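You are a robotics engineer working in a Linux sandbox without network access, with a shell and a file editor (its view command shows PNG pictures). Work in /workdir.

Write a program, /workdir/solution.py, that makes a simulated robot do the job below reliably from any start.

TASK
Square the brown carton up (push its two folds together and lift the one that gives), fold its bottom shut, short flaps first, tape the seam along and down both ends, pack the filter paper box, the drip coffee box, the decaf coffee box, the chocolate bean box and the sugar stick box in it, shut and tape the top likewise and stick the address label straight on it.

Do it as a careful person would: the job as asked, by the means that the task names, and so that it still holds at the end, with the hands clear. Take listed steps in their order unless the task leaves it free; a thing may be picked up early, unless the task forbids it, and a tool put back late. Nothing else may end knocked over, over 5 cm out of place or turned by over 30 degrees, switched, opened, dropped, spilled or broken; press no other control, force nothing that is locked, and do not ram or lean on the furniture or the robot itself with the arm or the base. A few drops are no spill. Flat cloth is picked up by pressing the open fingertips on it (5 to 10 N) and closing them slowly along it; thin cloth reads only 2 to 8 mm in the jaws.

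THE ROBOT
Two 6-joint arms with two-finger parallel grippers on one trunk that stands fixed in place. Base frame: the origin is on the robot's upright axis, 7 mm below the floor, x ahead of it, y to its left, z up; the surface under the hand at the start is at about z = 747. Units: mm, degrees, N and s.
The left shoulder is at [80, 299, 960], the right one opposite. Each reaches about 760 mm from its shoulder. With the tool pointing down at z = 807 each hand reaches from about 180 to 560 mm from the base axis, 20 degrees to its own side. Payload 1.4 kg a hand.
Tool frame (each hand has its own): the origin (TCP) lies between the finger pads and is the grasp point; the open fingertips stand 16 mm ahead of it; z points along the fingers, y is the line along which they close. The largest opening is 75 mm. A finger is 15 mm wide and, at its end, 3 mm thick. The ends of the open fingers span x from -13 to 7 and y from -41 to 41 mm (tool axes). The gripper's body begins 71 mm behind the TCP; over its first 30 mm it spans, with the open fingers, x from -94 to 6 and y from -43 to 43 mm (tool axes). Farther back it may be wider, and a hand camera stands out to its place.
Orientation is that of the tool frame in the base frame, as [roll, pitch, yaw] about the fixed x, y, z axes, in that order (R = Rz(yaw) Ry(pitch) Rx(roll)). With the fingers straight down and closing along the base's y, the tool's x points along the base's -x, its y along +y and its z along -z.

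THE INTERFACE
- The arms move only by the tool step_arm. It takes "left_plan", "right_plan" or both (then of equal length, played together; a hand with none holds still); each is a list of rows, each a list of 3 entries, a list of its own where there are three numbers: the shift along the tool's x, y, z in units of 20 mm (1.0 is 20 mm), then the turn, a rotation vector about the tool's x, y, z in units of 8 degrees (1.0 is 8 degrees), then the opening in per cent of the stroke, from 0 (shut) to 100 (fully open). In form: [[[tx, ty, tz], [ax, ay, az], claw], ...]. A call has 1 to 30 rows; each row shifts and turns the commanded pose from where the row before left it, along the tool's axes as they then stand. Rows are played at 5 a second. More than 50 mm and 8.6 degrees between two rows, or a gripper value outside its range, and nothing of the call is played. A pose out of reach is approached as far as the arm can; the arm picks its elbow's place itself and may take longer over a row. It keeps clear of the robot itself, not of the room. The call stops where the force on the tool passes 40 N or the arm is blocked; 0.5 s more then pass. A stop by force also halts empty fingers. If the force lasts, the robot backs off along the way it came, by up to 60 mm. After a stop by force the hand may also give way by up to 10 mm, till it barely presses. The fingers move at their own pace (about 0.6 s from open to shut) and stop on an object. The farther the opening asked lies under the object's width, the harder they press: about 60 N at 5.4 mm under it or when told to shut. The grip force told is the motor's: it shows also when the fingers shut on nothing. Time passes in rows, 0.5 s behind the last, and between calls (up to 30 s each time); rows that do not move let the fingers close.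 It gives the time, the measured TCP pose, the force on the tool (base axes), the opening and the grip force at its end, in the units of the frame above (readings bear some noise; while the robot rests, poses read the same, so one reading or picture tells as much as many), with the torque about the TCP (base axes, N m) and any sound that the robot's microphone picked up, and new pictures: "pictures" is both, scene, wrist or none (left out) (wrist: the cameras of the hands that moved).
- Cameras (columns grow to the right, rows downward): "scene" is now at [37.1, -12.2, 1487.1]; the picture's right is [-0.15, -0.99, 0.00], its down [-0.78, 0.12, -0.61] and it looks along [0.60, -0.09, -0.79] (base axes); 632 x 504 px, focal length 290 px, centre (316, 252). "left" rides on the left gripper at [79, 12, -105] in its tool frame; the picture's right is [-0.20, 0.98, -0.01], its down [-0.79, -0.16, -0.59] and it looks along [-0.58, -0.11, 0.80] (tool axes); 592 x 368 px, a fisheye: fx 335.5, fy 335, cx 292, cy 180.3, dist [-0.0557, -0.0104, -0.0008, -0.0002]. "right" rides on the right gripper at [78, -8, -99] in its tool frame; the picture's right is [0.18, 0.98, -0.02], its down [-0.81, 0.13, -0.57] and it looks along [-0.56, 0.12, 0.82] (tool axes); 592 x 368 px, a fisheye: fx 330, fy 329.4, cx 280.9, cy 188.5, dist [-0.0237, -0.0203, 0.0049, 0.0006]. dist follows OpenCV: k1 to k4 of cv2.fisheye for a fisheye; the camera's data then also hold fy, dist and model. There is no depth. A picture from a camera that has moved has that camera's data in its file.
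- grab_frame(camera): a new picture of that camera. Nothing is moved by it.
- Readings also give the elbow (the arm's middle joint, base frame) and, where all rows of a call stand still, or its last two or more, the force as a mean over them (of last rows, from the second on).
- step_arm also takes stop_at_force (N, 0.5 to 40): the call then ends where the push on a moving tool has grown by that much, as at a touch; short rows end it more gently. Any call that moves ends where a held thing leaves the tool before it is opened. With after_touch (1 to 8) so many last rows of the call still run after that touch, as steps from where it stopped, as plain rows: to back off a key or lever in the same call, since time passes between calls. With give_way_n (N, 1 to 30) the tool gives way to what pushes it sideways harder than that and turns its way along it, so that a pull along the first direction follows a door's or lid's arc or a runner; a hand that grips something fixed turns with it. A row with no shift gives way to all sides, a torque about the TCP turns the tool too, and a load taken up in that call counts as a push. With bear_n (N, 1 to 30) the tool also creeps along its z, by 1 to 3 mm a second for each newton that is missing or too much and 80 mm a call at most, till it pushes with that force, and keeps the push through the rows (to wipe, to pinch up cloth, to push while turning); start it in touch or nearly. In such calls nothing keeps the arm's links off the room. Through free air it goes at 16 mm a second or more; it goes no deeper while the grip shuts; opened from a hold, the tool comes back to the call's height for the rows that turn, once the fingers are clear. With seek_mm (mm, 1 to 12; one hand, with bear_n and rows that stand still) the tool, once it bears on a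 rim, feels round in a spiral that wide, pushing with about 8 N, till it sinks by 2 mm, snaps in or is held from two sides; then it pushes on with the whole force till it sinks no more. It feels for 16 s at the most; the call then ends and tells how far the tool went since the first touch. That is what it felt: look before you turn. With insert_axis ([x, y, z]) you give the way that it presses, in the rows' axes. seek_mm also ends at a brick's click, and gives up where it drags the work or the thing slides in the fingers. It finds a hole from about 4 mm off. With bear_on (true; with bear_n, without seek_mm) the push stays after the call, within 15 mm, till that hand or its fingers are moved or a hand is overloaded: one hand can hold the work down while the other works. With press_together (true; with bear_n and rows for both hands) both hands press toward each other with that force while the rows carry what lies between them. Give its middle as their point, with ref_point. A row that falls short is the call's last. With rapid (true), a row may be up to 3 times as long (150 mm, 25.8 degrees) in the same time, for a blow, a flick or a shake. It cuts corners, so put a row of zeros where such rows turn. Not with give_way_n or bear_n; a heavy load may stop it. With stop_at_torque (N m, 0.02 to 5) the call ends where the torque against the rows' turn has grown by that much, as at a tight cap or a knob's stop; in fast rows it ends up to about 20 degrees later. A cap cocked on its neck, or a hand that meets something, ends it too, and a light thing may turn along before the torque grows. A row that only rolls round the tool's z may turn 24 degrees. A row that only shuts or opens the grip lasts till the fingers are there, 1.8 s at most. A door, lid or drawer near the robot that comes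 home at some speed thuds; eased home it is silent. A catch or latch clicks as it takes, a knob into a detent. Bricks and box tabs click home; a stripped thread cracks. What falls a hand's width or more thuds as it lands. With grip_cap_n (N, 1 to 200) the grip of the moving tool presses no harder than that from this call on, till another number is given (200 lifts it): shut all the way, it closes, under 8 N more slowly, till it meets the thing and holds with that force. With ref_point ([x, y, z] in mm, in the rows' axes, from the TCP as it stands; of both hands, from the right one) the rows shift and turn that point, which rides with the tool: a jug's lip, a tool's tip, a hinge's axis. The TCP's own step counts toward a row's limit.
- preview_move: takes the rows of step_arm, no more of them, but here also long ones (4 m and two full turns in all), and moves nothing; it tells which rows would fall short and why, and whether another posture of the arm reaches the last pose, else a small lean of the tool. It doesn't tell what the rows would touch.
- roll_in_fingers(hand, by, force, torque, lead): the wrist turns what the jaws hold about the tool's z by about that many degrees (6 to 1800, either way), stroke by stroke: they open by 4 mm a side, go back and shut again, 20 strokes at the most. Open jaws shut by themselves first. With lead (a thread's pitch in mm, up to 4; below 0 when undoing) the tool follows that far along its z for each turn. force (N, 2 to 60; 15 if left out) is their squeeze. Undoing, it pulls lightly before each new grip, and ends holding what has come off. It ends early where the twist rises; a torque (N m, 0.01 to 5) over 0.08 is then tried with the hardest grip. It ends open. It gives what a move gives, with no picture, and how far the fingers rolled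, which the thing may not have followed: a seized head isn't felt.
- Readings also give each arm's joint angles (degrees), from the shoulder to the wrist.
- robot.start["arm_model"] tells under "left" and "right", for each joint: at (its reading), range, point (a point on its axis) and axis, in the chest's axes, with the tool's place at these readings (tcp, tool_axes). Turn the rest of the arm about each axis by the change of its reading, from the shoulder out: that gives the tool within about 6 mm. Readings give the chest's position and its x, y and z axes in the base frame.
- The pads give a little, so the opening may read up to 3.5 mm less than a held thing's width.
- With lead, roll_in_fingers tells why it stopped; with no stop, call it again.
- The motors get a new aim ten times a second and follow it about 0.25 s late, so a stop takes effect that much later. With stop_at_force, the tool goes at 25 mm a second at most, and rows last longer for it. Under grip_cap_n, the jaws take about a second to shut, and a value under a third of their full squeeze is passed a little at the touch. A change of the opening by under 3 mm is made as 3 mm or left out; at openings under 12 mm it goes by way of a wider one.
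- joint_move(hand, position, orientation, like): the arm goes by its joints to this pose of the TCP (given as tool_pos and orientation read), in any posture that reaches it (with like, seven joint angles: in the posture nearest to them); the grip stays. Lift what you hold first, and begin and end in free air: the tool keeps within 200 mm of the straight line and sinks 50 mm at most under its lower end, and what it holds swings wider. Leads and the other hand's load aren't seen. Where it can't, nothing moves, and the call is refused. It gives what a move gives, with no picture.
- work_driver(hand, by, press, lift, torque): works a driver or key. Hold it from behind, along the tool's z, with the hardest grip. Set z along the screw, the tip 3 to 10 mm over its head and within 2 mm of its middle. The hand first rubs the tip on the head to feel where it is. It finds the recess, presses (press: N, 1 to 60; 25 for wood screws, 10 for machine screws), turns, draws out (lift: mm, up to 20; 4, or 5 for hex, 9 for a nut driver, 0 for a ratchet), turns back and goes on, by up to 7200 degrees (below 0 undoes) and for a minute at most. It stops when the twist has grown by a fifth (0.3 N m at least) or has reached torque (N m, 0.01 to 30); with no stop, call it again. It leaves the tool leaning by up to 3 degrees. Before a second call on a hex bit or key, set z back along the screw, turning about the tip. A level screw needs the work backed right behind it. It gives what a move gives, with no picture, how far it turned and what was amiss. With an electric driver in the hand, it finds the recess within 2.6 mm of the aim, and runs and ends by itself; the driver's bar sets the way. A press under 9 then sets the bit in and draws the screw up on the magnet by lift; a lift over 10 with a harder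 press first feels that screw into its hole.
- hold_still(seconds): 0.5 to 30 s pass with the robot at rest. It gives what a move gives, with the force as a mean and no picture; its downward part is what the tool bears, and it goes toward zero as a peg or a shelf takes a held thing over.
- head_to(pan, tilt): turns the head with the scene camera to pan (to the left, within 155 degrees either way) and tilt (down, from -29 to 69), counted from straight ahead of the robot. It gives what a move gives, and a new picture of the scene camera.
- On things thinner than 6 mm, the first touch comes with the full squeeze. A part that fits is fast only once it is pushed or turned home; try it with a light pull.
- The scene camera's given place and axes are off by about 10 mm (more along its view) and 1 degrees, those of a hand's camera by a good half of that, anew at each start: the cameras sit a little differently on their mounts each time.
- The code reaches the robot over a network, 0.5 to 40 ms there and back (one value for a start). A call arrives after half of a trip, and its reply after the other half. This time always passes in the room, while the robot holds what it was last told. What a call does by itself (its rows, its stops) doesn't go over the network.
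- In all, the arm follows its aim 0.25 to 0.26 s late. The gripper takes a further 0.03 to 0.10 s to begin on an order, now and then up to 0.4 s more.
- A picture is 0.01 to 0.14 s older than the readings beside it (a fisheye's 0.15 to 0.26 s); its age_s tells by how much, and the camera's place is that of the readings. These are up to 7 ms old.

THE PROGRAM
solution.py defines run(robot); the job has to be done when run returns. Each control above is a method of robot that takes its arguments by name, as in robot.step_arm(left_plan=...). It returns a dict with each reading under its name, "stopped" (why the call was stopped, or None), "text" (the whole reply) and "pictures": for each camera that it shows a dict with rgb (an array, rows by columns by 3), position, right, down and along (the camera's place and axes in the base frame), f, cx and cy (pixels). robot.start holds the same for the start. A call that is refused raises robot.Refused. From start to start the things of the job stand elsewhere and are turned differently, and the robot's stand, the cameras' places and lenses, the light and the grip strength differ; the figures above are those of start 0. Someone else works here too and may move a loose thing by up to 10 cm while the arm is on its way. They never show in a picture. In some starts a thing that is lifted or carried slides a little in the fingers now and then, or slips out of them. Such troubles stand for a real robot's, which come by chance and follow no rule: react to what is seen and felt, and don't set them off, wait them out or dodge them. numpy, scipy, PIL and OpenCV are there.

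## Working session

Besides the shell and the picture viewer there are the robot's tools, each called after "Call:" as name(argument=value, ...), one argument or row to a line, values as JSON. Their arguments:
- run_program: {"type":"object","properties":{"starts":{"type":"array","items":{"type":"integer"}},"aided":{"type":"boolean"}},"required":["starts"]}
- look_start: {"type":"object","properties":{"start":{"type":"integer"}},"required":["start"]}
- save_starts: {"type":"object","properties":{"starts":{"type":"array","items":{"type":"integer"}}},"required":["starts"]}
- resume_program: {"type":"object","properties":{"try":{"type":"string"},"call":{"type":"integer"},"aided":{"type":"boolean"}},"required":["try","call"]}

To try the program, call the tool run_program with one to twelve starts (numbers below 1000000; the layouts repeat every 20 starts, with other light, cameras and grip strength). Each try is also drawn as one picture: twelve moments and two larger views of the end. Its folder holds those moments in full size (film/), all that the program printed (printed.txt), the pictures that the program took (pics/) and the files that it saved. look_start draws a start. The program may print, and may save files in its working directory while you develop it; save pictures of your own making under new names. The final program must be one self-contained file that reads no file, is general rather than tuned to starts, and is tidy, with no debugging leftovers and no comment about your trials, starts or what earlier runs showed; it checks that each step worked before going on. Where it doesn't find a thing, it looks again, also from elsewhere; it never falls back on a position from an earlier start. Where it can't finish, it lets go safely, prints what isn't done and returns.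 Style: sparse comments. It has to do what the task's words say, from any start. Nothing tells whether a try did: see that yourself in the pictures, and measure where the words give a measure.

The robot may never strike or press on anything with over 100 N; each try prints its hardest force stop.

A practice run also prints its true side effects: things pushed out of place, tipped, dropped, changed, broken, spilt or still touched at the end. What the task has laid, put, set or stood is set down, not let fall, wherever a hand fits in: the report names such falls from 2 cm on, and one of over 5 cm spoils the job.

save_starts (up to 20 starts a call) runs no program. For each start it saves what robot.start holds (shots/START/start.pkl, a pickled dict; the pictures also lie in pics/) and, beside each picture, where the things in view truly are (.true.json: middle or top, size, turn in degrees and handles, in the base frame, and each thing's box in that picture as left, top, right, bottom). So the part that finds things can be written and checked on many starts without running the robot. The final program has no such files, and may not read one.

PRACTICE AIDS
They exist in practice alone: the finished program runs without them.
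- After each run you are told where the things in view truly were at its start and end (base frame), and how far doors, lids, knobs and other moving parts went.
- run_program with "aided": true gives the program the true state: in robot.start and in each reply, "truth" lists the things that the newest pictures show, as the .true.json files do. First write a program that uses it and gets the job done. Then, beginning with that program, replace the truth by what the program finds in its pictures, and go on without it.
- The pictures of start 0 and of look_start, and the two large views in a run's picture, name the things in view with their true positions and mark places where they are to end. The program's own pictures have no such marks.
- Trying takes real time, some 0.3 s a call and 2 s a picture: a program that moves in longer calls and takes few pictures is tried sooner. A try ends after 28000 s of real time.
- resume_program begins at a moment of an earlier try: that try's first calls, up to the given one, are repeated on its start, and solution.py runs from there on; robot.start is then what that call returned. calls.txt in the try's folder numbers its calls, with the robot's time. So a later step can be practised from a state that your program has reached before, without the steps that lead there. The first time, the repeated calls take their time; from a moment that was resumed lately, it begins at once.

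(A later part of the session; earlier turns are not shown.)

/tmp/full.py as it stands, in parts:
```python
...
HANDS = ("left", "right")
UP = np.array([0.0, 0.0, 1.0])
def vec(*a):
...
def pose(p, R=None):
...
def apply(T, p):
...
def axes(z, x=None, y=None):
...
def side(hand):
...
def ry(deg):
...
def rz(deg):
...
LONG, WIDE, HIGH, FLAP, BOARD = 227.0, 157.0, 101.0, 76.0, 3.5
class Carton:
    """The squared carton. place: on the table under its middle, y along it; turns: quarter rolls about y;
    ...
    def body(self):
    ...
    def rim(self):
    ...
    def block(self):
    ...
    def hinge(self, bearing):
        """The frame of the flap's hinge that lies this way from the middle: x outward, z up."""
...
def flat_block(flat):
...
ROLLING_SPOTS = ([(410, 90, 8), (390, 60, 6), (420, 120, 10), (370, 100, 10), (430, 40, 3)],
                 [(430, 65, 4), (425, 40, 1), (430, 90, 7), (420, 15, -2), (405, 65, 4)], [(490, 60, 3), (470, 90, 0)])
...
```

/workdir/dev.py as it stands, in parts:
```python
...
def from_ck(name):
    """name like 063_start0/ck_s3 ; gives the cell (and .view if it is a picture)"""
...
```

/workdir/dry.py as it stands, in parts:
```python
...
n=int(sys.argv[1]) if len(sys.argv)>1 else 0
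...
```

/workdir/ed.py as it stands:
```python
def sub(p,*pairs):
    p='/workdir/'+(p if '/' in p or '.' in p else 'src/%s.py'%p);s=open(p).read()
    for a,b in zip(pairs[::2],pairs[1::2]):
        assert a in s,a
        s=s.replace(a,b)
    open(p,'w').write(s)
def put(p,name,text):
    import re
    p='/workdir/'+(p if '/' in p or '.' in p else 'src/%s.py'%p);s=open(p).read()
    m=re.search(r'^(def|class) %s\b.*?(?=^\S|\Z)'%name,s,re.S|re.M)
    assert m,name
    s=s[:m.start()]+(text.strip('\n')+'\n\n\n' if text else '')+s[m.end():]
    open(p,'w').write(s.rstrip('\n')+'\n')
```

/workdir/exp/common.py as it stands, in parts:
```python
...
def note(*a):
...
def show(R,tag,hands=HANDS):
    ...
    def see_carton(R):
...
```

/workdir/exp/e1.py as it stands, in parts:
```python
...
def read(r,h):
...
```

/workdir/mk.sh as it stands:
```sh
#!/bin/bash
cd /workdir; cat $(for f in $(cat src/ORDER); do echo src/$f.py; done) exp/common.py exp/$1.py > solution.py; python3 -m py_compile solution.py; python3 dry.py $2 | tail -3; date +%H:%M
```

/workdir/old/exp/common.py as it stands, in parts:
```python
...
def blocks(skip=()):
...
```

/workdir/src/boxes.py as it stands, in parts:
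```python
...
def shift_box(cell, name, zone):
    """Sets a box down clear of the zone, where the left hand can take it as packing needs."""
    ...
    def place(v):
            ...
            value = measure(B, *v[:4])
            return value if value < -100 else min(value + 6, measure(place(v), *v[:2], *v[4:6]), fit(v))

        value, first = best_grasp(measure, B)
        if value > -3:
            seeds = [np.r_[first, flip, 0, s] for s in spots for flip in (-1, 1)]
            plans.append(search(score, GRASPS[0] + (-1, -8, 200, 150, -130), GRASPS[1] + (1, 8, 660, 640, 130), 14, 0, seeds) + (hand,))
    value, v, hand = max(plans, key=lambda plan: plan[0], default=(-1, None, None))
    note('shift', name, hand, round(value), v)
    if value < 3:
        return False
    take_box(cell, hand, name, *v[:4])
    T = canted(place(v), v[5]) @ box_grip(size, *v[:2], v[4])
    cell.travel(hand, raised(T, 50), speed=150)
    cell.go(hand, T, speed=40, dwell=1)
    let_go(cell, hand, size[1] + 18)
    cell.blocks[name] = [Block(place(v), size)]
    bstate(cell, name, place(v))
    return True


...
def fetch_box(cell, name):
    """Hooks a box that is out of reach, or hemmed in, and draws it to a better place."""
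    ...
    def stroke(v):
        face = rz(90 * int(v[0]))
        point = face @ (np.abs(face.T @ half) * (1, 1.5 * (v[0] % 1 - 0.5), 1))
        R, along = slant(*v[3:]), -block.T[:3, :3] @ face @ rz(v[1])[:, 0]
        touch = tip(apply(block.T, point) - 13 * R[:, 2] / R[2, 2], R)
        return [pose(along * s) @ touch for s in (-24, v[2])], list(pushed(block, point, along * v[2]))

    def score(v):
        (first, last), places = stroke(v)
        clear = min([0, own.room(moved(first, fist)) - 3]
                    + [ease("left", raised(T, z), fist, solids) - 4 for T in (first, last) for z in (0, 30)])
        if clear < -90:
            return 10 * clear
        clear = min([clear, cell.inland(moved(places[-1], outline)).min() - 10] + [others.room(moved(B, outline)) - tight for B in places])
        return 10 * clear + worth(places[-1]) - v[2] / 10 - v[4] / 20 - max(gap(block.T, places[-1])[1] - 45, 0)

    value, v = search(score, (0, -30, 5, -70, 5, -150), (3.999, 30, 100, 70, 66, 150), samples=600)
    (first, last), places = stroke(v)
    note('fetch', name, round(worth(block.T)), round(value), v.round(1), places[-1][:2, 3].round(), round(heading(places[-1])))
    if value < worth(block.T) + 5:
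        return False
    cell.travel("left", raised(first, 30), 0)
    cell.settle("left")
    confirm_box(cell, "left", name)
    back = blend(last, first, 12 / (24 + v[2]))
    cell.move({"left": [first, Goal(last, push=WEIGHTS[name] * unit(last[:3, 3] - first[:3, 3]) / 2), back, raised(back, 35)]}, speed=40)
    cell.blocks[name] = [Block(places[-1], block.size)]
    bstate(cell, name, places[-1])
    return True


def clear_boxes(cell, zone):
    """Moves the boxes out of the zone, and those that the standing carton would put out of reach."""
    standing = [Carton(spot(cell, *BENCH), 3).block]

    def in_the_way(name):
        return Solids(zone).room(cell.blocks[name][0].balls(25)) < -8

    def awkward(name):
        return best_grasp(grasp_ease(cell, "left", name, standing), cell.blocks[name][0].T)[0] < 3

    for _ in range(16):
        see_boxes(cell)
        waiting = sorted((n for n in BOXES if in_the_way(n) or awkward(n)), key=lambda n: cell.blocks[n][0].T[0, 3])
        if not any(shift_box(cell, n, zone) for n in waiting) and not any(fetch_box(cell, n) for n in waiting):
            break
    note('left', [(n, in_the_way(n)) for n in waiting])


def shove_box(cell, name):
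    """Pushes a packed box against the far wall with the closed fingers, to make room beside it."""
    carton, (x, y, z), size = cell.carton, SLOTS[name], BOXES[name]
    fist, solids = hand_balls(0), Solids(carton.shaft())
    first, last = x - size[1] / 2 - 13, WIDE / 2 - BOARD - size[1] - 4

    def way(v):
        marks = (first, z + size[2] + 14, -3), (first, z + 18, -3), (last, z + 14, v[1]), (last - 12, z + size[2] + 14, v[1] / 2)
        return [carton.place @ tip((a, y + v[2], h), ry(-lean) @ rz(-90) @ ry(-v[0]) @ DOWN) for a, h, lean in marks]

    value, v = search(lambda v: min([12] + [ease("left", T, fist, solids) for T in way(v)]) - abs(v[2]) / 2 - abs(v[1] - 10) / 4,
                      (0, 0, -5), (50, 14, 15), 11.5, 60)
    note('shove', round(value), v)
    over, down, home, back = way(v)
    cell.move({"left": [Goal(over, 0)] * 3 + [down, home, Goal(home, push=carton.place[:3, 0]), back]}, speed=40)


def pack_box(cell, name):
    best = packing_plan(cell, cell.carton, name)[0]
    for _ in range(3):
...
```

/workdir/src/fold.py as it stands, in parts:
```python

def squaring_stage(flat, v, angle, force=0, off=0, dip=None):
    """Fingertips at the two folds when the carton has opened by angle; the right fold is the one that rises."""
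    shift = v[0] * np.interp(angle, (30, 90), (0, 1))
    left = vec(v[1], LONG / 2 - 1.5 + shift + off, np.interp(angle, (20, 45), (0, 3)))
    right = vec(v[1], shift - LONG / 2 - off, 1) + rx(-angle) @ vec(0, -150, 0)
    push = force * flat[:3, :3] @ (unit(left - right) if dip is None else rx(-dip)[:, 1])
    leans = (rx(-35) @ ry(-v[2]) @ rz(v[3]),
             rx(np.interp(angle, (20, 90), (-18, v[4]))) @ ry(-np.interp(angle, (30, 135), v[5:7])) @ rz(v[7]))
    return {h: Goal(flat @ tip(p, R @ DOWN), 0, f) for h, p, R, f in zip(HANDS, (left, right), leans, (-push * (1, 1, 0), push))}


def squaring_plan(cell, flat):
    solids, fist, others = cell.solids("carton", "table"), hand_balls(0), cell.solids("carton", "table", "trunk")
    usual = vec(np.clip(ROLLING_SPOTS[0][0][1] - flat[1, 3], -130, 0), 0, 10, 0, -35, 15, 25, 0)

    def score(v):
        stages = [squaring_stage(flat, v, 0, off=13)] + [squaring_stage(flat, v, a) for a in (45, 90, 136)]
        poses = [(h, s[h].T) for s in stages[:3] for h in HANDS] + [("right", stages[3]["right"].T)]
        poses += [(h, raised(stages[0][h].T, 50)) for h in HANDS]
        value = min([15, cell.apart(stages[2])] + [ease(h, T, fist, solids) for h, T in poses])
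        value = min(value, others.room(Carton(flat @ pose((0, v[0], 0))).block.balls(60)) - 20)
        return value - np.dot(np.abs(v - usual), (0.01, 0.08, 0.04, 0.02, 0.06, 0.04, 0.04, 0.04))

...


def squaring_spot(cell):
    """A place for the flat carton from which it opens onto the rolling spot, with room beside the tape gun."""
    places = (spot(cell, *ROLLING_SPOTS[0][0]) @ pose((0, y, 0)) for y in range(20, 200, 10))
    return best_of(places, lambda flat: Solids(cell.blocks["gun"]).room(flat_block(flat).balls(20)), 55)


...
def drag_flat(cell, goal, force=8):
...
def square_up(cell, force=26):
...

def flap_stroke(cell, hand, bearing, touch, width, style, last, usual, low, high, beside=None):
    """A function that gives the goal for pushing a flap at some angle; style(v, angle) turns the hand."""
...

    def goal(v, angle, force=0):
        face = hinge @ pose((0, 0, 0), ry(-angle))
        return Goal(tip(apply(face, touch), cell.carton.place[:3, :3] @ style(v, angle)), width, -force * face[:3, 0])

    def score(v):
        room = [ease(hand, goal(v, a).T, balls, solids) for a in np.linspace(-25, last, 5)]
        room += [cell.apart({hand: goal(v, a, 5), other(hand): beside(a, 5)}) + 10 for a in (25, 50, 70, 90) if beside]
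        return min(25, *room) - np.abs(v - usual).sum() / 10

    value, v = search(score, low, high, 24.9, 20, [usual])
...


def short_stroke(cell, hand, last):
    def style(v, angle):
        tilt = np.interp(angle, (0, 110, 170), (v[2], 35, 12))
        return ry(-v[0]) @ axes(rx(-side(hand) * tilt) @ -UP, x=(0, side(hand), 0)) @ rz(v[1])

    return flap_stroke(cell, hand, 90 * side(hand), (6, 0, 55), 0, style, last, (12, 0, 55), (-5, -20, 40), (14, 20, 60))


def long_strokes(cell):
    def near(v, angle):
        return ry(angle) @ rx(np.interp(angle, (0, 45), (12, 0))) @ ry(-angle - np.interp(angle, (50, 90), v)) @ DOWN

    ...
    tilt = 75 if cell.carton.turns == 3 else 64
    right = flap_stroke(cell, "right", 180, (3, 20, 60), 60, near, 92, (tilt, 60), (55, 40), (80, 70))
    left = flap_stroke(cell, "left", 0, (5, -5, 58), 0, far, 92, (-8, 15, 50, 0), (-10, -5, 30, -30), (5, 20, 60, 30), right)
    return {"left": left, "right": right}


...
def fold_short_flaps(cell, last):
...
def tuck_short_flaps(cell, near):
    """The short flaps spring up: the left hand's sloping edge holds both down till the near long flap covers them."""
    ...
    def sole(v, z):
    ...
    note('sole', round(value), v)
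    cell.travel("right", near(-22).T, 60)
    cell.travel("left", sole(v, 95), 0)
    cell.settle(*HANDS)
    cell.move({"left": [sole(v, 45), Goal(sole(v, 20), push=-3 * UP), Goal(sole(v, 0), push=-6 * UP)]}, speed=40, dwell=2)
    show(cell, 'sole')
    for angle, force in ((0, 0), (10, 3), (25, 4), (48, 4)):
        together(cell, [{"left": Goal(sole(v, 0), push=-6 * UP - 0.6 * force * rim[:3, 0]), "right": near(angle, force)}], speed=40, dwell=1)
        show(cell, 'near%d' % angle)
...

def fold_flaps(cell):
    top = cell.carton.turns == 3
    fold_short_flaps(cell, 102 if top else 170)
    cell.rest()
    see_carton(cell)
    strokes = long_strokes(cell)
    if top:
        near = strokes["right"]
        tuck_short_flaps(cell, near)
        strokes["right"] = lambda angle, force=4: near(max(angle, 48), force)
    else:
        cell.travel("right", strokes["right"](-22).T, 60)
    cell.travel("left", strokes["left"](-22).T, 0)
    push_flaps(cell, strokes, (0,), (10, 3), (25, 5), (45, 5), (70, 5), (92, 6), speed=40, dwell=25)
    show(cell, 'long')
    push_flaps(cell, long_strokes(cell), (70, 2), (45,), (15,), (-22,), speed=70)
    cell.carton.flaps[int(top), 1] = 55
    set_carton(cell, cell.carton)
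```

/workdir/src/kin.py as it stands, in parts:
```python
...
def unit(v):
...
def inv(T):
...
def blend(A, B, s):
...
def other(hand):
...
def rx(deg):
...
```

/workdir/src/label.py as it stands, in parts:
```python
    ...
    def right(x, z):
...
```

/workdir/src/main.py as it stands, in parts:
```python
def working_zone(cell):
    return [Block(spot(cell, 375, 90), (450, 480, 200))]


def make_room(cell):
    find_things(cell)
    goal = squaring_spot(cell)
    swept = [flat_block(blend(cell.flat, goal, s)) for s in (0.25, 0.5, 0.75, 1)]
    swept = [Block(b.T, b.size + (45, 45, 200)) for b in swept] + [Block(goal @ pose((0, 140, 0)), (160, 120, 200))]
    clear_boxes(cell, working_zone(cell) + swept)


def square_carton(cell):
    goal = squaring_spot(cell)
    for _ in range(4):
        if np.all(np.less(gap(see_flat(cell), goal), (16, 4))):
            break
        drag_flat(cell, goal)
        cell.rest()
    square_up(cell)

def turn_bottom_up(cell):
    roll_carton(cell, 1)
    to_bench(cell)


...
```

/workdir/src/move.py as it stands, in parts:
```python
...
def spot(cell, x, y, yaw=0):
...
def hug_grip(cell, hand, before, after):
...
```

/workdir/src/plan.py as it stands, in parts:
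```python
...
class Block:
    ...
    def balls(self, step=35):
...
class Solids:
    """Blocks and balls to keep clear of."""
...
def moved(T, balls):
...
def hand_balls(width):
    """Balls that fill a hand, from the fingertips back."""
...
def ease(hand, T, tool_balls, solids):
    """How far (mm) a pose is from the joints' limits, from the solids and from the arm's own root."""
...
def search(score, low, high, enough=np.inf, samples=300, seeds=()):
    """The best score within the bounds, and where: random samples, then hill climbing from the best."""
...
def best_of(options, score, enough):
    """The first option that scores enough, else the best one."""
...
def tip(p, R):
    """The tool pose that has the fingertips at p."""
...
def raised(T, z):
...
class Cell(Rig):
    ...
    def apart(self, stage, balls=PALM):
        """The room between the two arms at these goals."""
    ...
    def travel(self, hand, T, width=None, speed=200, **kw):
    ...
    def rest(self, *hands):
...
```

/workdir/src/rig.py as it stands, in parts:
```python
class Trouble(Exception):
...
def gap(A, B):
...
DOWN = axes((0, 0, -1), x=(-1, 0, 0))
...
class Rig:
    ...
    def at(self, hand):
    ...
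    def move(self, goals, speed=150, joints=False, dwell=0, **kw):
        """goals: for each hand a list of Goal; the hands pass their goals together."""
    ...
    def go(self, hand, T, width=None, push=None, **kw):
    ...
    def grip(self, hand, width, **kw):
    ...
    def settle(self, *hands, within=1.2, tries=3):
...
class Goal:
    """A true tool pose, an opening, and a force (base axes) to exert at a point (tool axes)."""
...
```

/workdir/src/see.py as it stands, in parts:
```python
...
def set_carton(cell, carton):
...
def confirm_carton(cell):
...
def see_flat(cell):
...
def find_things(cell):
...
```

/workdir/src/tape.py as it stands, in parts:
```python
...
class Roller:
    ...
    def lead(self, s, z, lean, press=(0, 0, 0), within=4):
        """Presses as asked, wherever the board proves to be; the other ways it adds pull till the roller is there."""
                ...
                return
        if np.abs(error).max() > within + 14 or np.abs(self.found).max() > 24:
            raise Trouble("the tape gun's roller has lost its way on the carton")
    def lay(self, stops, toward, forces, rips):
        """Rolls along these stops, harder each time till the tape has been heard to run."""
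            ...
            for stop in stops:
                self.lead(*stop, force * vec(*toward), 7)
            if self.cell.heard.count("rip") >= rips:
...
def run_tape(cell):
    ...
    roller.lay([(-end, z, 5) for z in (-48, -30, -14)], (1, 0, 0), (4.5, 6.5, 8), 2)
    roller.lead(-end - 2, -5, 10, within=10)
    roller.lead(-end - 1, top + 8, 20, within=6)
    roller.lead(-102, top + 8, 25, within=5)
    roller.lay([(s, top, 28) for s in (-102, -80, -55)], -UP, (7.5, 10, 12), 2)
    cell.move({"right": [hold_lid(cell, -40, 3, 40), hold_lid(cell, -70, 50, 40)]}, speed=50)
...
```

```bash
cd /workdir && cat > /tmp/a.py <<'E'
exec(open('/workdir/dev.py').read())
vnote=note=lambda *a:0
c=from_ck('067_start12/ck_v381');note=lambda *a:0
c.blocks={k:v for k,v in c.blocks.items() if k in('trunk','table')}
def hug_way(hand, path, spin, most):
    flat = axes((0, -side(hand), 0), x=UP) @ rz(spin)
    free = np.minimum(vec(WIDE / 2 - 15, 0, ZT) - np.abs(flat[:, 1]) * 27, (64, 0, ZM))
    touch = vec(0, side(hand) * LONG / 2, 0) + np.clip(path[0][2, :3] + path[-1][2, :3], -1, 1) * free
    corner = vec(7 if most < 0 else -3, 0, 16)
    way = []
    for K in path:
        R = K[:3, :3] @ flat
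        rise = -R[2, 0] * np.sign(most)
        tilt = min(abs(most), math.degrees(math.asin(ZZ / max(rise, -2.5 * rise, ZZ))))
        way.append(pose(apply(K, touch), R @ ry(math.copysign(tilt, most))) @ pose(-corner))
    return way
for ZZ in (0.23,0.18):
  for turns,ZT,ZM,spots in ((0,36,25,[(410,90,8)]),(1,36,25,[(430,65,4),(450,65,4)]),(2,65,43,[(470,60,3),(430,60,3),(500,60,3),(470,20,0)])):
    for s in spots:
        b=Carton(spot(c,*s),turns);row=''
        for ahead in (-40,0,40):
            a=b.at(b.place@pose((ahead,0,0)),1);row+=' |'
            for h in HANDS:
                val,v=hug_grip(c,h,b,a);row+=' %d(%d,%d)'%(val,*v)
        print(ZZ,turns,s,row)
E
time python3 /tmp/a.py | head -40
```

```text
0.23 0 (410, 90, 8)  | 19(149,-18) 28(205,-16) | 17(157,-19) 28(213,-15) | 14(166,-20) 27(189,-16)
0.23 1 (430, 65, 4)  | 22(235,-18) 27(309,19) | 19(244,-19) 26(113,-24) | 16(253,-20) 27(121,-26)
0.23 1 (450, 65, 4)  | 21(239,-18) 27(131,-28) | 19(248,-19) 29(121,-26) | 16(258,-21) 27(115,-23)
0.23 2 (470, 60, 3)  | 15(162,18) 26(213,16) | 8(355,-16) 11(0,-13) | 7(355,-15) 11(0,-13)
0.23 2 (430, 60, 3)  | 15(157,17) 26(218,16) | 5(331,-27) 25(213,18) | 6(350,-20) 7(35,-23)
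0.23 2 (500, 60, 3)  | 9(356,-17) 22(205,14) | 10(357,-15) 16(193,14) | -106(1,-14) 6(353,-14)
0.23 2 (470, 20, 0)  | 19(158,14) 25(211,19) | 8(355,-13) 9(3,-13) | 8(355,-15) 9(3,-13)
0.18 0 (410, 90, 8)  | 16(150,-17) 20(38,17) | 12(161,-19) 20(26,12) | 9(170,-19) 21(210,-21)
0.18 1 (430, 65, 4)  | 18(236,-16) 21(314,14) | 15(247,-18) 21(309,19) | 13(260,-20) 20(296,18)
0.18 1 (450, 65, 4)  | 17(240,-17) 21(312,18) | 15(256,-19) 20(297,22) | 9(263,-18) 20(106,-18)
0.18 2 (470, 60, 3)  | 3(356,-16) 20(217,17) | 3(354,-18) 16(206,13) | -108(174,11) 6(0,-13)
0.18 2 (430, 60, 3)  | 3(161,18) 21(224,23) | 0(352,-18) 20(218,17) | 3(353,-16) 4(39,-33)
0.18 2 (500, 60, 3)  | 6(358,-14) 18(209,23) | 4(358,-16) 10(197,13) | -110(222,-33) 3(354,-12)
0.18 2 (470, 20, 0)  | 12(159,21) 21(214,18) | 4(356,-13) 6(0,-10) | 5(357,-11) 6(0,-10)
real	0m29.851s
user	0m29.956s
sys	0m0.059s
```

```bash
cd /workdir && cp -r src old/src_067 && cat > src/move.py <<'E'


BENCH = (462, 135, -2)


def spot(cell, x, y, yaw=0):
    return pose((x, y, cell.table), rz(yaw))


def together(cell, stages, **kw):
    return cell.move({h: [stage[h] for stage in stages] for h in HANDS}, **kw)


def carton_path(cell, before, after, steps):
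    """Poses of the carton's body on its way, each with its share of that way. It rolls just clear of the table."""
    corners = np.array([[x, 0, z] for x in (-WIDE / 2, WIDE / 2) for z in before.ends])
    rolled, way = after.turns - before.turns, []
    for s in np.linspace(0, 1, steps + 1):
        K = before.at(blend(before.place, after.place, s)).body @ pose((0, 0, 0), ry(90 * rolled * s))
        way.append((raised(K, rolled * (cell.table + 6 + 8 * s - apply(K, corners)[:, 2].min())), s))
    return [(before.body, 0)] + way + [(after.body, 1)]


def fist_on(hand, before, after, v, K, share, off=0):
    """A fist on an end wall, level enough not to skid, where the carton would hang as it is to stand."""
    s, facing = side(hand), axes(UP, x=np.cross(K[:3, 1], UP))
    touch = after.body[2, :3] * (52, 0, 36) + (0, s * (LONG / 2 + off), 11 * (after.turns == 2))
    spin = v[2] - s * 90 * share * (after.turns - before.turns)
    return tip(apply(K, touch), facing @ rz(s * v[0]) @ rx(s * v[1]) @ axes((0, -s, 0), x=UP) @ rz(spin))


def fist_plan(cell, hand, before, after):
    fist, solids, path = hand_balls(0), cell.solids("carton"), carton_path(cell, before, after, 3)
    marks = path + [(*path[0], 22), (*path[-1], 22)]

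    def score(v):
        wall = Solids([Block(before.body, (400, LONG, 400))]).room(moved(fist_on(hand, before, after, v, *path[0]), fist[10:]))
        room = [ease(hand, fist_on(hand, before, after, v, *mark), fist, solids) for mark in marks]
        return min(20, 4 * wall, *room) - abs(v[0] - 20) / 3 - abs(v[1] - 3) / 3

    value, v = search(score, (5, -5, -180), (35, 10, 180), 19, 60)
    note('  fist', hand, round(value), v.round())
    if value < -3:
        raise Trouble("the %s hand cannot get at the carton's end" % hand)
    return v


def move_carton(cell, after):
    """Slides the carton, or gives it a quarter roll, between both fists."""
    before, force = cell.carton, 6 + len(cell.packed)
    pull = 0.3 * len(cell.packed) * unit(after.place[:3, 3] - before.place[:3, 3] + UP / 1000)
    styles, path = {h: fist_plan(cell, h, before, after) for h in HANDS}, carton_path(cell, before, after, 10)

    def stage(mark, off=0, push=0, pull=0):
        return {h: Goal(fist_on(h, before, after, styles[h], *mark, off), 0, pull - push * side(h) * mark[0][:3, 1]) for h in HANDS}

    for h in HANDS:
        cell.travel(h, stage(path[0], 22)[h].T, 0)
    confirm_carton(cell)
    cell.settle(*HANDS)
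    together(cell, [stage(path[0]), stage(path[0], 0, force)], speed=40, dwell=2)
    together(cell, [stage(mark, 0, force, pull) for mark in path[:-1]], speed=50, dwell=2)
    show(cell, 'moved')
    together(cell, [stage(path[-1], 0, force, -UP)], speed=30, dwell=2)
    together(cell, [stage(path[-1]), stage(path[-1], 22)], speed=40)
    set_carton(cell, after)


def roll_carton(cell, turns):
    """Rolls the carton on, away from the robot, till it has made so many quarter turns."""
    def room(after):
        outline = moved(inv(carton.body), carton.block.balls(50))
        return min(cell.solids("carton", "table").room(moved(K, outline)) for K, _ in carton_path(cell, carton, after, 6)[2:])

    for _ in range(6):
        cell.rest()
        carton = see_carton(cell)
        if carton.turns >= turns:
            break
        places = [spot(cell, *BENCH) @ pose((-back, 0, 0)) for back in (0, 30, 60)]
        move_carton(cell, best_of([carton.at(place, 1) for place in places], room, 12))
    if carton.turns != turns:
        raise Trouble("the carton does not come to stand the right way up")


def to_bench(cell, good=lambda: False):
    bench = spot(cell, *BENCH)
    for attempt in range(4):
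        cell.rest()
        carton = see_carton(cell)
        if attempt == 3 or np.all(np.less(gap(carton.place, bench), (9, 3))) or good():
            return
        move_carton(cell, carton.at(bench))
E
cat > /tmp/e.py <<'E'
exec(open('/workdir/ed.py').read())
sub('fold','ROLLING_SPOTS[0][0][1]','SQUARED_AT[1]','*ROLLING_SPOTS[0][0]','*SQUARED_AT','\n\ndef squaring_stage','\n\nSQUARED_AT = (410, 90, 8)\n\n\ndef squaring_stage',
'"""A place for the flat carton from which it opens onto the rolling spot, with room beside the tape gun."""','"""A place for the flat carton with room for a hand between it and the tape gun."""',
'''    def goal(v, angle, force=0):
        face = hinge @ pose((0, 0, 0), ry(-angle))
        return Goal(tip(apply(face, touch),''','''    def goal(v, angle, force=0, lower=0):
        face = hinge @ pose((0, 0, 0), ry(-angle))
        return Goal(tip(apply(face, touch - lower * UP),''',
'''        tilt = np.interp(angle, (0, 110, 170), (v[2], 35, 12))
        return ry(-v[0]) @ axes(rx(-side(hand) * tilt) @ -UP, x=(0, side(hand), 0)) @ rz(v[1])''',
'''        tilt, lean = np.interp(angle, (35, 110, 170), (81, 35, 12)), np.interp(angle, (35, 110), v[::-2])
        return rx(-side(hand) * tilt) @ ry(-lean) @ axes(-UP, x=(0, side(hand), 0)) @ rz(v[1])''',
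'(12, 0, 55), (-5, -20, 40), (14, 20, 60)','(12, 0, 18), (-5, -20, 5), (14, 20, 30)',
'(0, 45), (12, 0)','(0, 45), (9, 0)','(3, 20, 60), 60','(3, 20, 58), 60',
"cell.apart({hand: goal(v, a, 5), other(hand): beside(a, 5)}) + 10 for a in (25, 50, 70, 90) if beside]",
"cell.apart({hand: goal(v, a, spring(a)), other(hand): beside}) + 10 for a in (50, 70, 92) if beside]",
'(5, 20, 60, 30), right)','(5, 20, 60, 30), right(92, 12))',
'''def flap_stroke(''','''def spring(angle):
    """The force that it takes to fold a long flap this far."""
    return min(0.8 + angle / 17, 7) * (angle > 0)


def flap_stroke(''')
put('fold','fold_flaps','''
def fold_flaps(cell):
    """The near long flap is pressed home before the far one, so that it keeps the light carton from sliding."""
    top = cell.carton.turns == 3
    fold_short_flaps(cell, 102 if top else 170)
    cell.rest()
    see_carton(cell)
    near, far = long_strokes(cell)
    cell.travel("right", near(-22).T, 60)
    if top:
        tuck_short_flaps(cell, near)
    else:
        cell.travel("left", far(-35, 0, 20).T, 0)
        confirm_carton(cell)
        cell.settle(*HANDS)
        together(cell, [{"right": near(a, spring(a)), "left": far(a / 5, spring(a) * math.cos(math.radians(a)), 20)}
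                        for a in (0, 10, 25, 48)], speed=40, dwell=1)
        show(cell, 'half')
    cell.move({"right": [near(70, spring(70)), near(92, 7), near(92, 12)]}, speed=40)
    if top:
        cell.travel("left", far(-22).T, 0)
    show(cell, 'near')
    cell.move({"left": [far(a, spring(a)) for a in (-10, 0, 10, 25, 45, 70, 92)]}, speed=40, dwell=25)
    show(cell, 'long')
    together(cell, [{"right": near(*a), "left": far(*a)} for a in ((70, 2), (45,), (15,), (-22,))], speed=70)
    cell.carton.flaps[int(top), 1] = 55
    set_carton(cell, cell.carton)
''')
sub('fold','''    left = flap_stroke(cell, "left", 0,''','''    return right, flap_stroke(cell, "left", 0,''','''    return {"left": left, "right": right}\n''','',
'''    cell.travel("right", near(-22).T, 60)
    cell.travel("left", sole(v, 95), 0)
''','''    cell.travel("left", sole(v, 95), 0)
    confirm_carton(cell)
''','for angle, force in ((0, 0), (10, 3), (25, 4), (48, 4)):','for angle in (0, 10, 25, 48):','0.6 * force * rim[:3, 0]), "right": near(angle, force)','0.5 * spring(angle) * rim[:3, 0]), "right": near(angle, spring(angle))')
sub('main','[Block(spot(cell, 375, 90), (450, 480, 200))]','[Block(spot(cell, 475, 90), (650, 480, 200))]')
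put('main','make_room','''
def make_room(cell):
    find_things(cell)
    goal = squaring_spot(cell)
    for _ in range(4):
        swept = [flat_block(blend(cell.flat, goal, s)) for s in (0.25, 0.5, 0.75, 1)]
        swept = [Block(b.T, b.size + (45, 45, 200)) for b in swept] + [Block(goal @ pose((0, 140, 0)), (160, 120, 200))]
        if np.all(np.less(gap(cell.flat, goal), (16, 4))):
            break
        clear_boxes(cell, working_zone(cell) + swept, swept)
        drag_flat(cell, goal)
        cell.rest()
        see_flat(cell)
    clear_boxes(cell, working_zone(cell) + swept)
''')
put('main','square_carton','''
def square_carton(cell):
    make_room(cell)
    square_up(cell)
''')
put('main','turn_bottom_up','''
def turn_bottom_up(cell):
    roll_carton(cell, 1)
''')
sub('boxes','def clear_boxes(cell, zone):','def clear_boxes(cell, zone, urgent=None):','def in_the_way(name):\n        return Solids(zone)','def in_the_way(name, zone):\n        return Solids(zone)',
'in_the_way(n) or awkward','in_the_way(n, zone) or awkward','''        if not any(shift_box(cell, n, zone) for n in waiting) and not any(fetch_box(cell, n) for n in waiting):''',
'''        stuck = [n for n in waiting if not urgent or in_the_way(n, urgent)]
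        if not any(shift_box(cell, n, zone) for n in waiting) and not any(fetch_box(cell, n) for n in stuck):''','(n, in_the_way(n))','(n[:5], in_the_way(n, zone))',
"    note('shift', name, hand, round(value), v)\n    if value < 3:\n        return False\n","    if value < 3:\n        return False\n    note('shift', name, hand, round(value), v.round())\n",
'1.5 * (v[0] % 1 - 0.5)','1.3 * (v[0] % 1 - 0.5)','(-24, v[2])','(-30, v[2])','12 / (24 + v[2])','12 / (30 + v[2])','fist)) - 3]','fist)) - 8]','(0, -30, 5, -70, 5, -150), (3.999, 30,','(0, -20, 5, -70, 5, -150), (3.999, 20,',
'''    over, down, home, back = way(v)
''','''    over, down, home, back = way(v)
    pinch = pose(apply(carton.hinge(-90), (FLAP - 16) * UP), carton.place[:3, :3] @ ry(-15) @ DOWN)
    cell.travel("right", raised(pinch, 50), 56)
    cell.go("right", pinch, speed=50)
    cell.grip("right", 0, grip_cap_n=12)
''','''Goal(home, push=carton.place[:3, 0]), back]}, speed=40)
''','''Goal(home, push=2 * carton.place[:3, 0]), back]}, speed=40)
    cell.grip("right", 30)
    cell.go("right", raised(pinch, 50), speed=60)
    cell.rest("right")
''','"""Pushes a packed box against the far wall with the closed fingers, to make room beside it."""','"""Pushes a packed box against the far wall, to make room beside it, while the other hand holds the carton by a flap."""')
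sub('tape','within + 14','within + 8','''    roller.lead(-end - 2, -5, 10, within=10)''','''    landing = -98 + 0.6 * roller.found[0]
    roller.lead(-end - 2, -5, 10, within=10)''','''    roller.lead(-102, top + 8, 25, within=5)
    roller.lay([(s, top, 28) for s in (-102, -80, -55)]''','''    roller.lead(landing + 10, top + 8, 25, within=14)
    roller.lay([(s, top, 28) for s in (landing, -72, -50)]''','force * vec(*toward), 7)','force * vec(*toward), 7 if abs(stop[0]) > 80 else 10)')
E
python3 /tmp/e.py && grep -n "^def axes" -A8 src/kin.py && ./mk.sh full 8 && grep -E 'tight|steady|pin|flap |TROU|CRASH|fist|fetch|left \[' /tmp/dry_start8/log.txt | cut -c1-120
```

```text
55:def axes(z, x=None, y=None):
56-    z = unit(z)
57-    if x is not None:
58-        y = unit(np.cross(z, x))
59-    else:
60-        y = unit(y - z * np.dot(y, z))
61-    return np.column_stack([np.cross(y, z), y, z])
62-
63-
GAVE UP
Trouble: the left hand cannot get at the carton's end.
dry ok
05:44
left [('filte', np.True_), ('choco', np.True_), ('decaf', np.False_)]
fetch filter paper box -105 -41 [  1.  -20.   81.9  -3.5  28.2  86.2] [647. -26.] 114
fetch chocolate bean box -68 -6 [  4.   11.1  38.2   6.4  35.1 116.4] [667. 221.] 121
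fetch decaf coffee box -70 -53 [  3.  -20.   43.4   5.3  27.8 -91.1] [741. 390.] -29
fetch decaf coffee box -47 -32 [  1.8 -18.4  38.4  16.7  51.6 122. ] [722. 366.] -12
left []
left []
  fist left 18 [ 20.   9. 115.]
  fist right 5 [ 9.  8. 93.]
flap 90.0 22 [12. -0. 30.]
flap -90.0 25 [12.  0. 18.]
flap 180 25 [63. 60.]
flap 0 23 [-10.  11.  55.  10.]
steady 48 100 [  8.5 -51.9 -47.2 105.8  25.1 163.6]
  tight 22 persist:2298 tape_seam:2261 run_tape:1812
  fist left 18 [ 20.   9. 142.]
  fist right 18 [  20.    8. -159.]
  fist left -4 [26.  8. 89.]
TROUBLE the left hand cannot get at the carton's end turn_top_up:2241 roll_carton:1418 move_carton:1389 fist_plan:1381
```

```bash
cd /workdir && cat src/move.py && cat src/main.py && wc -l src/*.py
```

```text
BENCH = (462, 135, -2)


def spot(cell, x, y, yaw=0):
    return pose((x, y, cell.table), rz(yaw))


def together(cell, stages, **kw):
    return cell.move({h: [stage[h] for stage in stages] for h in HANDS}, **kw)


def carton_path(cell, before, after, steps):
    """Poses of the carton's body on its way, each with its share of that way. It rolls just clear of the table."""
    corners = np.array([[x, 0, z] for x in (-WIDE / 2, WIDE / 2) for z in before.ends])
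    rolled, way = after.turns - before.turns, []
    for s in np.linspace(0, 1, steps + 1):
        K = before.at(blend(before.place, after.place, s)).body @ pose((0, 0, 0), ry(90 * rolled * s))
        way.append((raised(K, rolled * (cell.table + 6 + 8 * s - apply(K, corners)[:, 2].min())), s))
    return [(before.body, 0)] + way + [(after.body, 1)]


def fist_on(hand, before, after, v, K, share, off=0):
    """A fist on an end wall, level enough not to skid, where the carton would hang as it is to stand."""
    s, facing = side(hand), axes(UP, x=np.cross(K[:3, 1], UP))
    touch = after.body[2, :3] * (52, 0, 36) + (0, s * (LONG / 2 + off), 11 * (after.turns == 2))
    spin = v[2] - s * 90 * share * (after.turns - before.turns)
    return tip(apply(K, touch), facing @ rz(s * v[0]) @ rx(s * v[1]) @ axes((0, -s, 0), x=UP) @ rz(spin))


def fist_plan(cell, hand, before, after):
    fist, solids, path = hand_balls(0), cell.solids("carton"), carton_path(cell, before, after, 3)
    marks = path + [(*path[0], 22), (*path[-1], 22)]

    def score(v):
        wall = Solids([Block(before.body, (400, LONG, 400))]).room(moved(fist_on(hand, before, after, v, *path[0]), fist[10:]))
        room = [ease(hand, fist_on(hand, before, after, v, *mark), fist, solids) for mark in marks]
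        return min(20, 4 * wall, *room) - abs(v[0] - 20) / 3 - abs(v[1] - 3) / 3

    value, v = search(score, (5, -5, -180), (35, 10, 180), 19, 60)
    note('  fist', hand, round(value), v.round())
    if value < -3:
        raise Trouble("the %s hand cannot get at the carton's end" % hand)
    return v


def move_carton(cell, after):
    """Slides the carton, or gives it a quarter roll, between both fists."""
    before, force = cell.carton, 6 + len(cell.packed)
    pull = 0.3 * len(cell.packed) * unit(after.place[:3, 3] - before.place[:3, 3] + UP / 1000)
    styles, path = {h: fist_plan(cell, h, before, after) for h in HANDS}, carton_path(cell, before, after, 10)

    def stage(mark, off=0, push=0, pull=0):
        return {h: Goal(fist_on(h, before, after, styles[h], *mark, off), 0, pull - push * side(h) * mark[0][:3, 1]) for h in HANDS}

    for h in HANDS:
        cell.travel(h, stage(path[0], 22)[h].T, 0)
    confirm_carton(cell)
    cell.settle(*HANDS)
    together(cell, [stage(path[0]), stage(path[0], 0, force)], speed=40, dwell=2)
    together(cell, [stage(mark, 0, force, pull) for mark in path[:-1]], speed=50, dwell=2)
    show(cell, 'moved')
    together(cell, [stage(path[-1], 0, force, -UP)], speed=30, dwell=2)
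    together(cell, [stage(path[-1]), stage(path[-1], 22)], speed=40)
    set_carton(cell, after)


def roll_carton(cell, turns):
    """Rolls the carton on, away from the robot, till it has made so many quarter turns."""
    def room(after):
        outline = moved(inv(carton.body), carton.block.balls(50))
        return min(cell.solids("carton", "table").room(moved(K, outline)) for K, _ in carton_path(cell, carton, after, 6)[2:])

    for _ in range(6):
        cell.rest()
        carton = see_carton(cell)
        if carton.turns >= turns:
            break
        places = [spot(cell, *BENCH) @ pose((-back, 0, 0)) for back in (0, 30, 60)]
        move_carton(cell, best_of([carton.at(place, 1) for place in places], room, 12))
    if carton.turns != turns:
        raise Trouble("the carton does not come to stand the right way up")


def to_bench(cell, good=lambda: False):
    bench = spot(cell, *BENCH)
    for attempt in range(4):
        cell.rest()
        carton = see_carton(cell)
        if attempt == 3 or np.all(np.less(gap(carton.place, bench), (9, 3))) or good():
            return
        move_carton(cell, carton.at(bench))


def working_zone(cell):
    return [Block(spot(cell, 475, 90), (650, 480, 200))]


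def make_room(cell):
    find_things(cell)
    goal = squaring_spot(cell)
    for _ in range(4):
        swept = [flat_block(blend(cell.flat, goal, s)) for s in (0.25, 0.5, 0.75, 1)]
        swept = [Block(b.T, b.size + (45, 45, 200)) for b in swept] + [Block(goal @ pose((0, 140, 0)), (160, 120, 200))]
        if np.all(np.less(gap(cell.flat, goal), (16, 4))):
            break
        clear_boxes(cell, working_zone(cell) + swept, swept)
        drag_flat(cell, goal)
        cell.rest()
        see_flat(cell)
    clear_boxes(cell, working_zone(cell) + swept)


def square_carton(cell):
    make_room(cell)
    square_up(cell)


def turn_bottom_up(cell):
    roll_carton(cell, 1)


def turn_top_up(cell):
    roll_carton(cell, 3)
    clear_boxes(cell, working_zone(cell))


def pack_boxes(cell):
    for name in BOXES:
        if name not in cell.packed:
            to_bench(cell, lambda: cell.packed and packing_plan(cell, cell.carton, name)[0] > 6)
            pack_box(cell, name)


def shut_flaps(cell):
    to_bench(cell)
    fold_flaps(cell)


def tape_seam(cell):
    to_bench(cell, lambda: steadying_hold(cell, Roller(cell, GUN_GRIPS["left"]), 40))
    pick_gun(cell)
    pass_gun(cell, "right", "left")
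    run_tape(cell)


def free_hands(cell):
    """Puts back whatever the hands hold, and parks them."""
    for hand, name in cell.holding.items():
        if name != "label" and cell.opening(hand) < 8:
            cell.hold(hand)
            if cell.arms[hand].width < 8:
                cell.go(hand, cell.aim(hand), 20, dwell=3)
    if cell.holding["left"] == "gun":
        cell.rest("right")
        pass_gun(cell, "left", "right")
    if cell.holding["right"] == "gun":
        cell.rest("left")
        return_gun(cell)
    for hand, name in cell.holding.items():
        if name in BOXES:
            cell.travel(hand, raised(cell.taken_at, 50), speed=150)
            cell.go(hand, cell.taken_at, speed=40, dwell=1)
            let_go(cell, hand, cell.opening(hand) + 18)
    cell.rest()


STEPS = [("look the table over", get_ready), ("make room", make_room), ("square the carton", square_carton),
         ("turn its bottom up", turn_bottom_up), ("fold the bottom", shut_flaps), ("tape the bottom", tape_seam),
         ("turn it top up", turn_top_up), ("pack the boxes", pack_boxes), ("fold the top", shut_flaps),
         ("tape the top", tape_seam), ("stick the label on", stick_label)]


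def persist(cell, step, tries=7):
    done = False
    for attempt in range(tries + 1):
        try:
            if attempt:
                free_hands(cell)
            if not done and attempt < tries:
                step(cell)
                done = True
                free_hands(cell)
            return done
        except Trouble as trouble:
            print("Trouble: %s." % trouble)
            note('TROUBLE', trouble, where())
    return False


def run(robot):
    cell = Cell(robot)
    for i, (_, step) in enumerate(STEPS):
        if not persist(cell, step):
            print("Not done: %s." % ", ".join(name for name, _ in STEPS[i:]))
            return
    print("The carton is packed, taped and labelled.")
   262 src/boxes.py
   192 src/calib.py
    51 src/cam.py
   212 src/fold.py
   147 src/kin.py
   119 src/label.py
   105 src/main.py
    93 src/move.py
   220 src/plan.py
   226 src/rig.py
   401 src/see.py
   186 src/tape.py
   100 src/things.py
  2314 total
```

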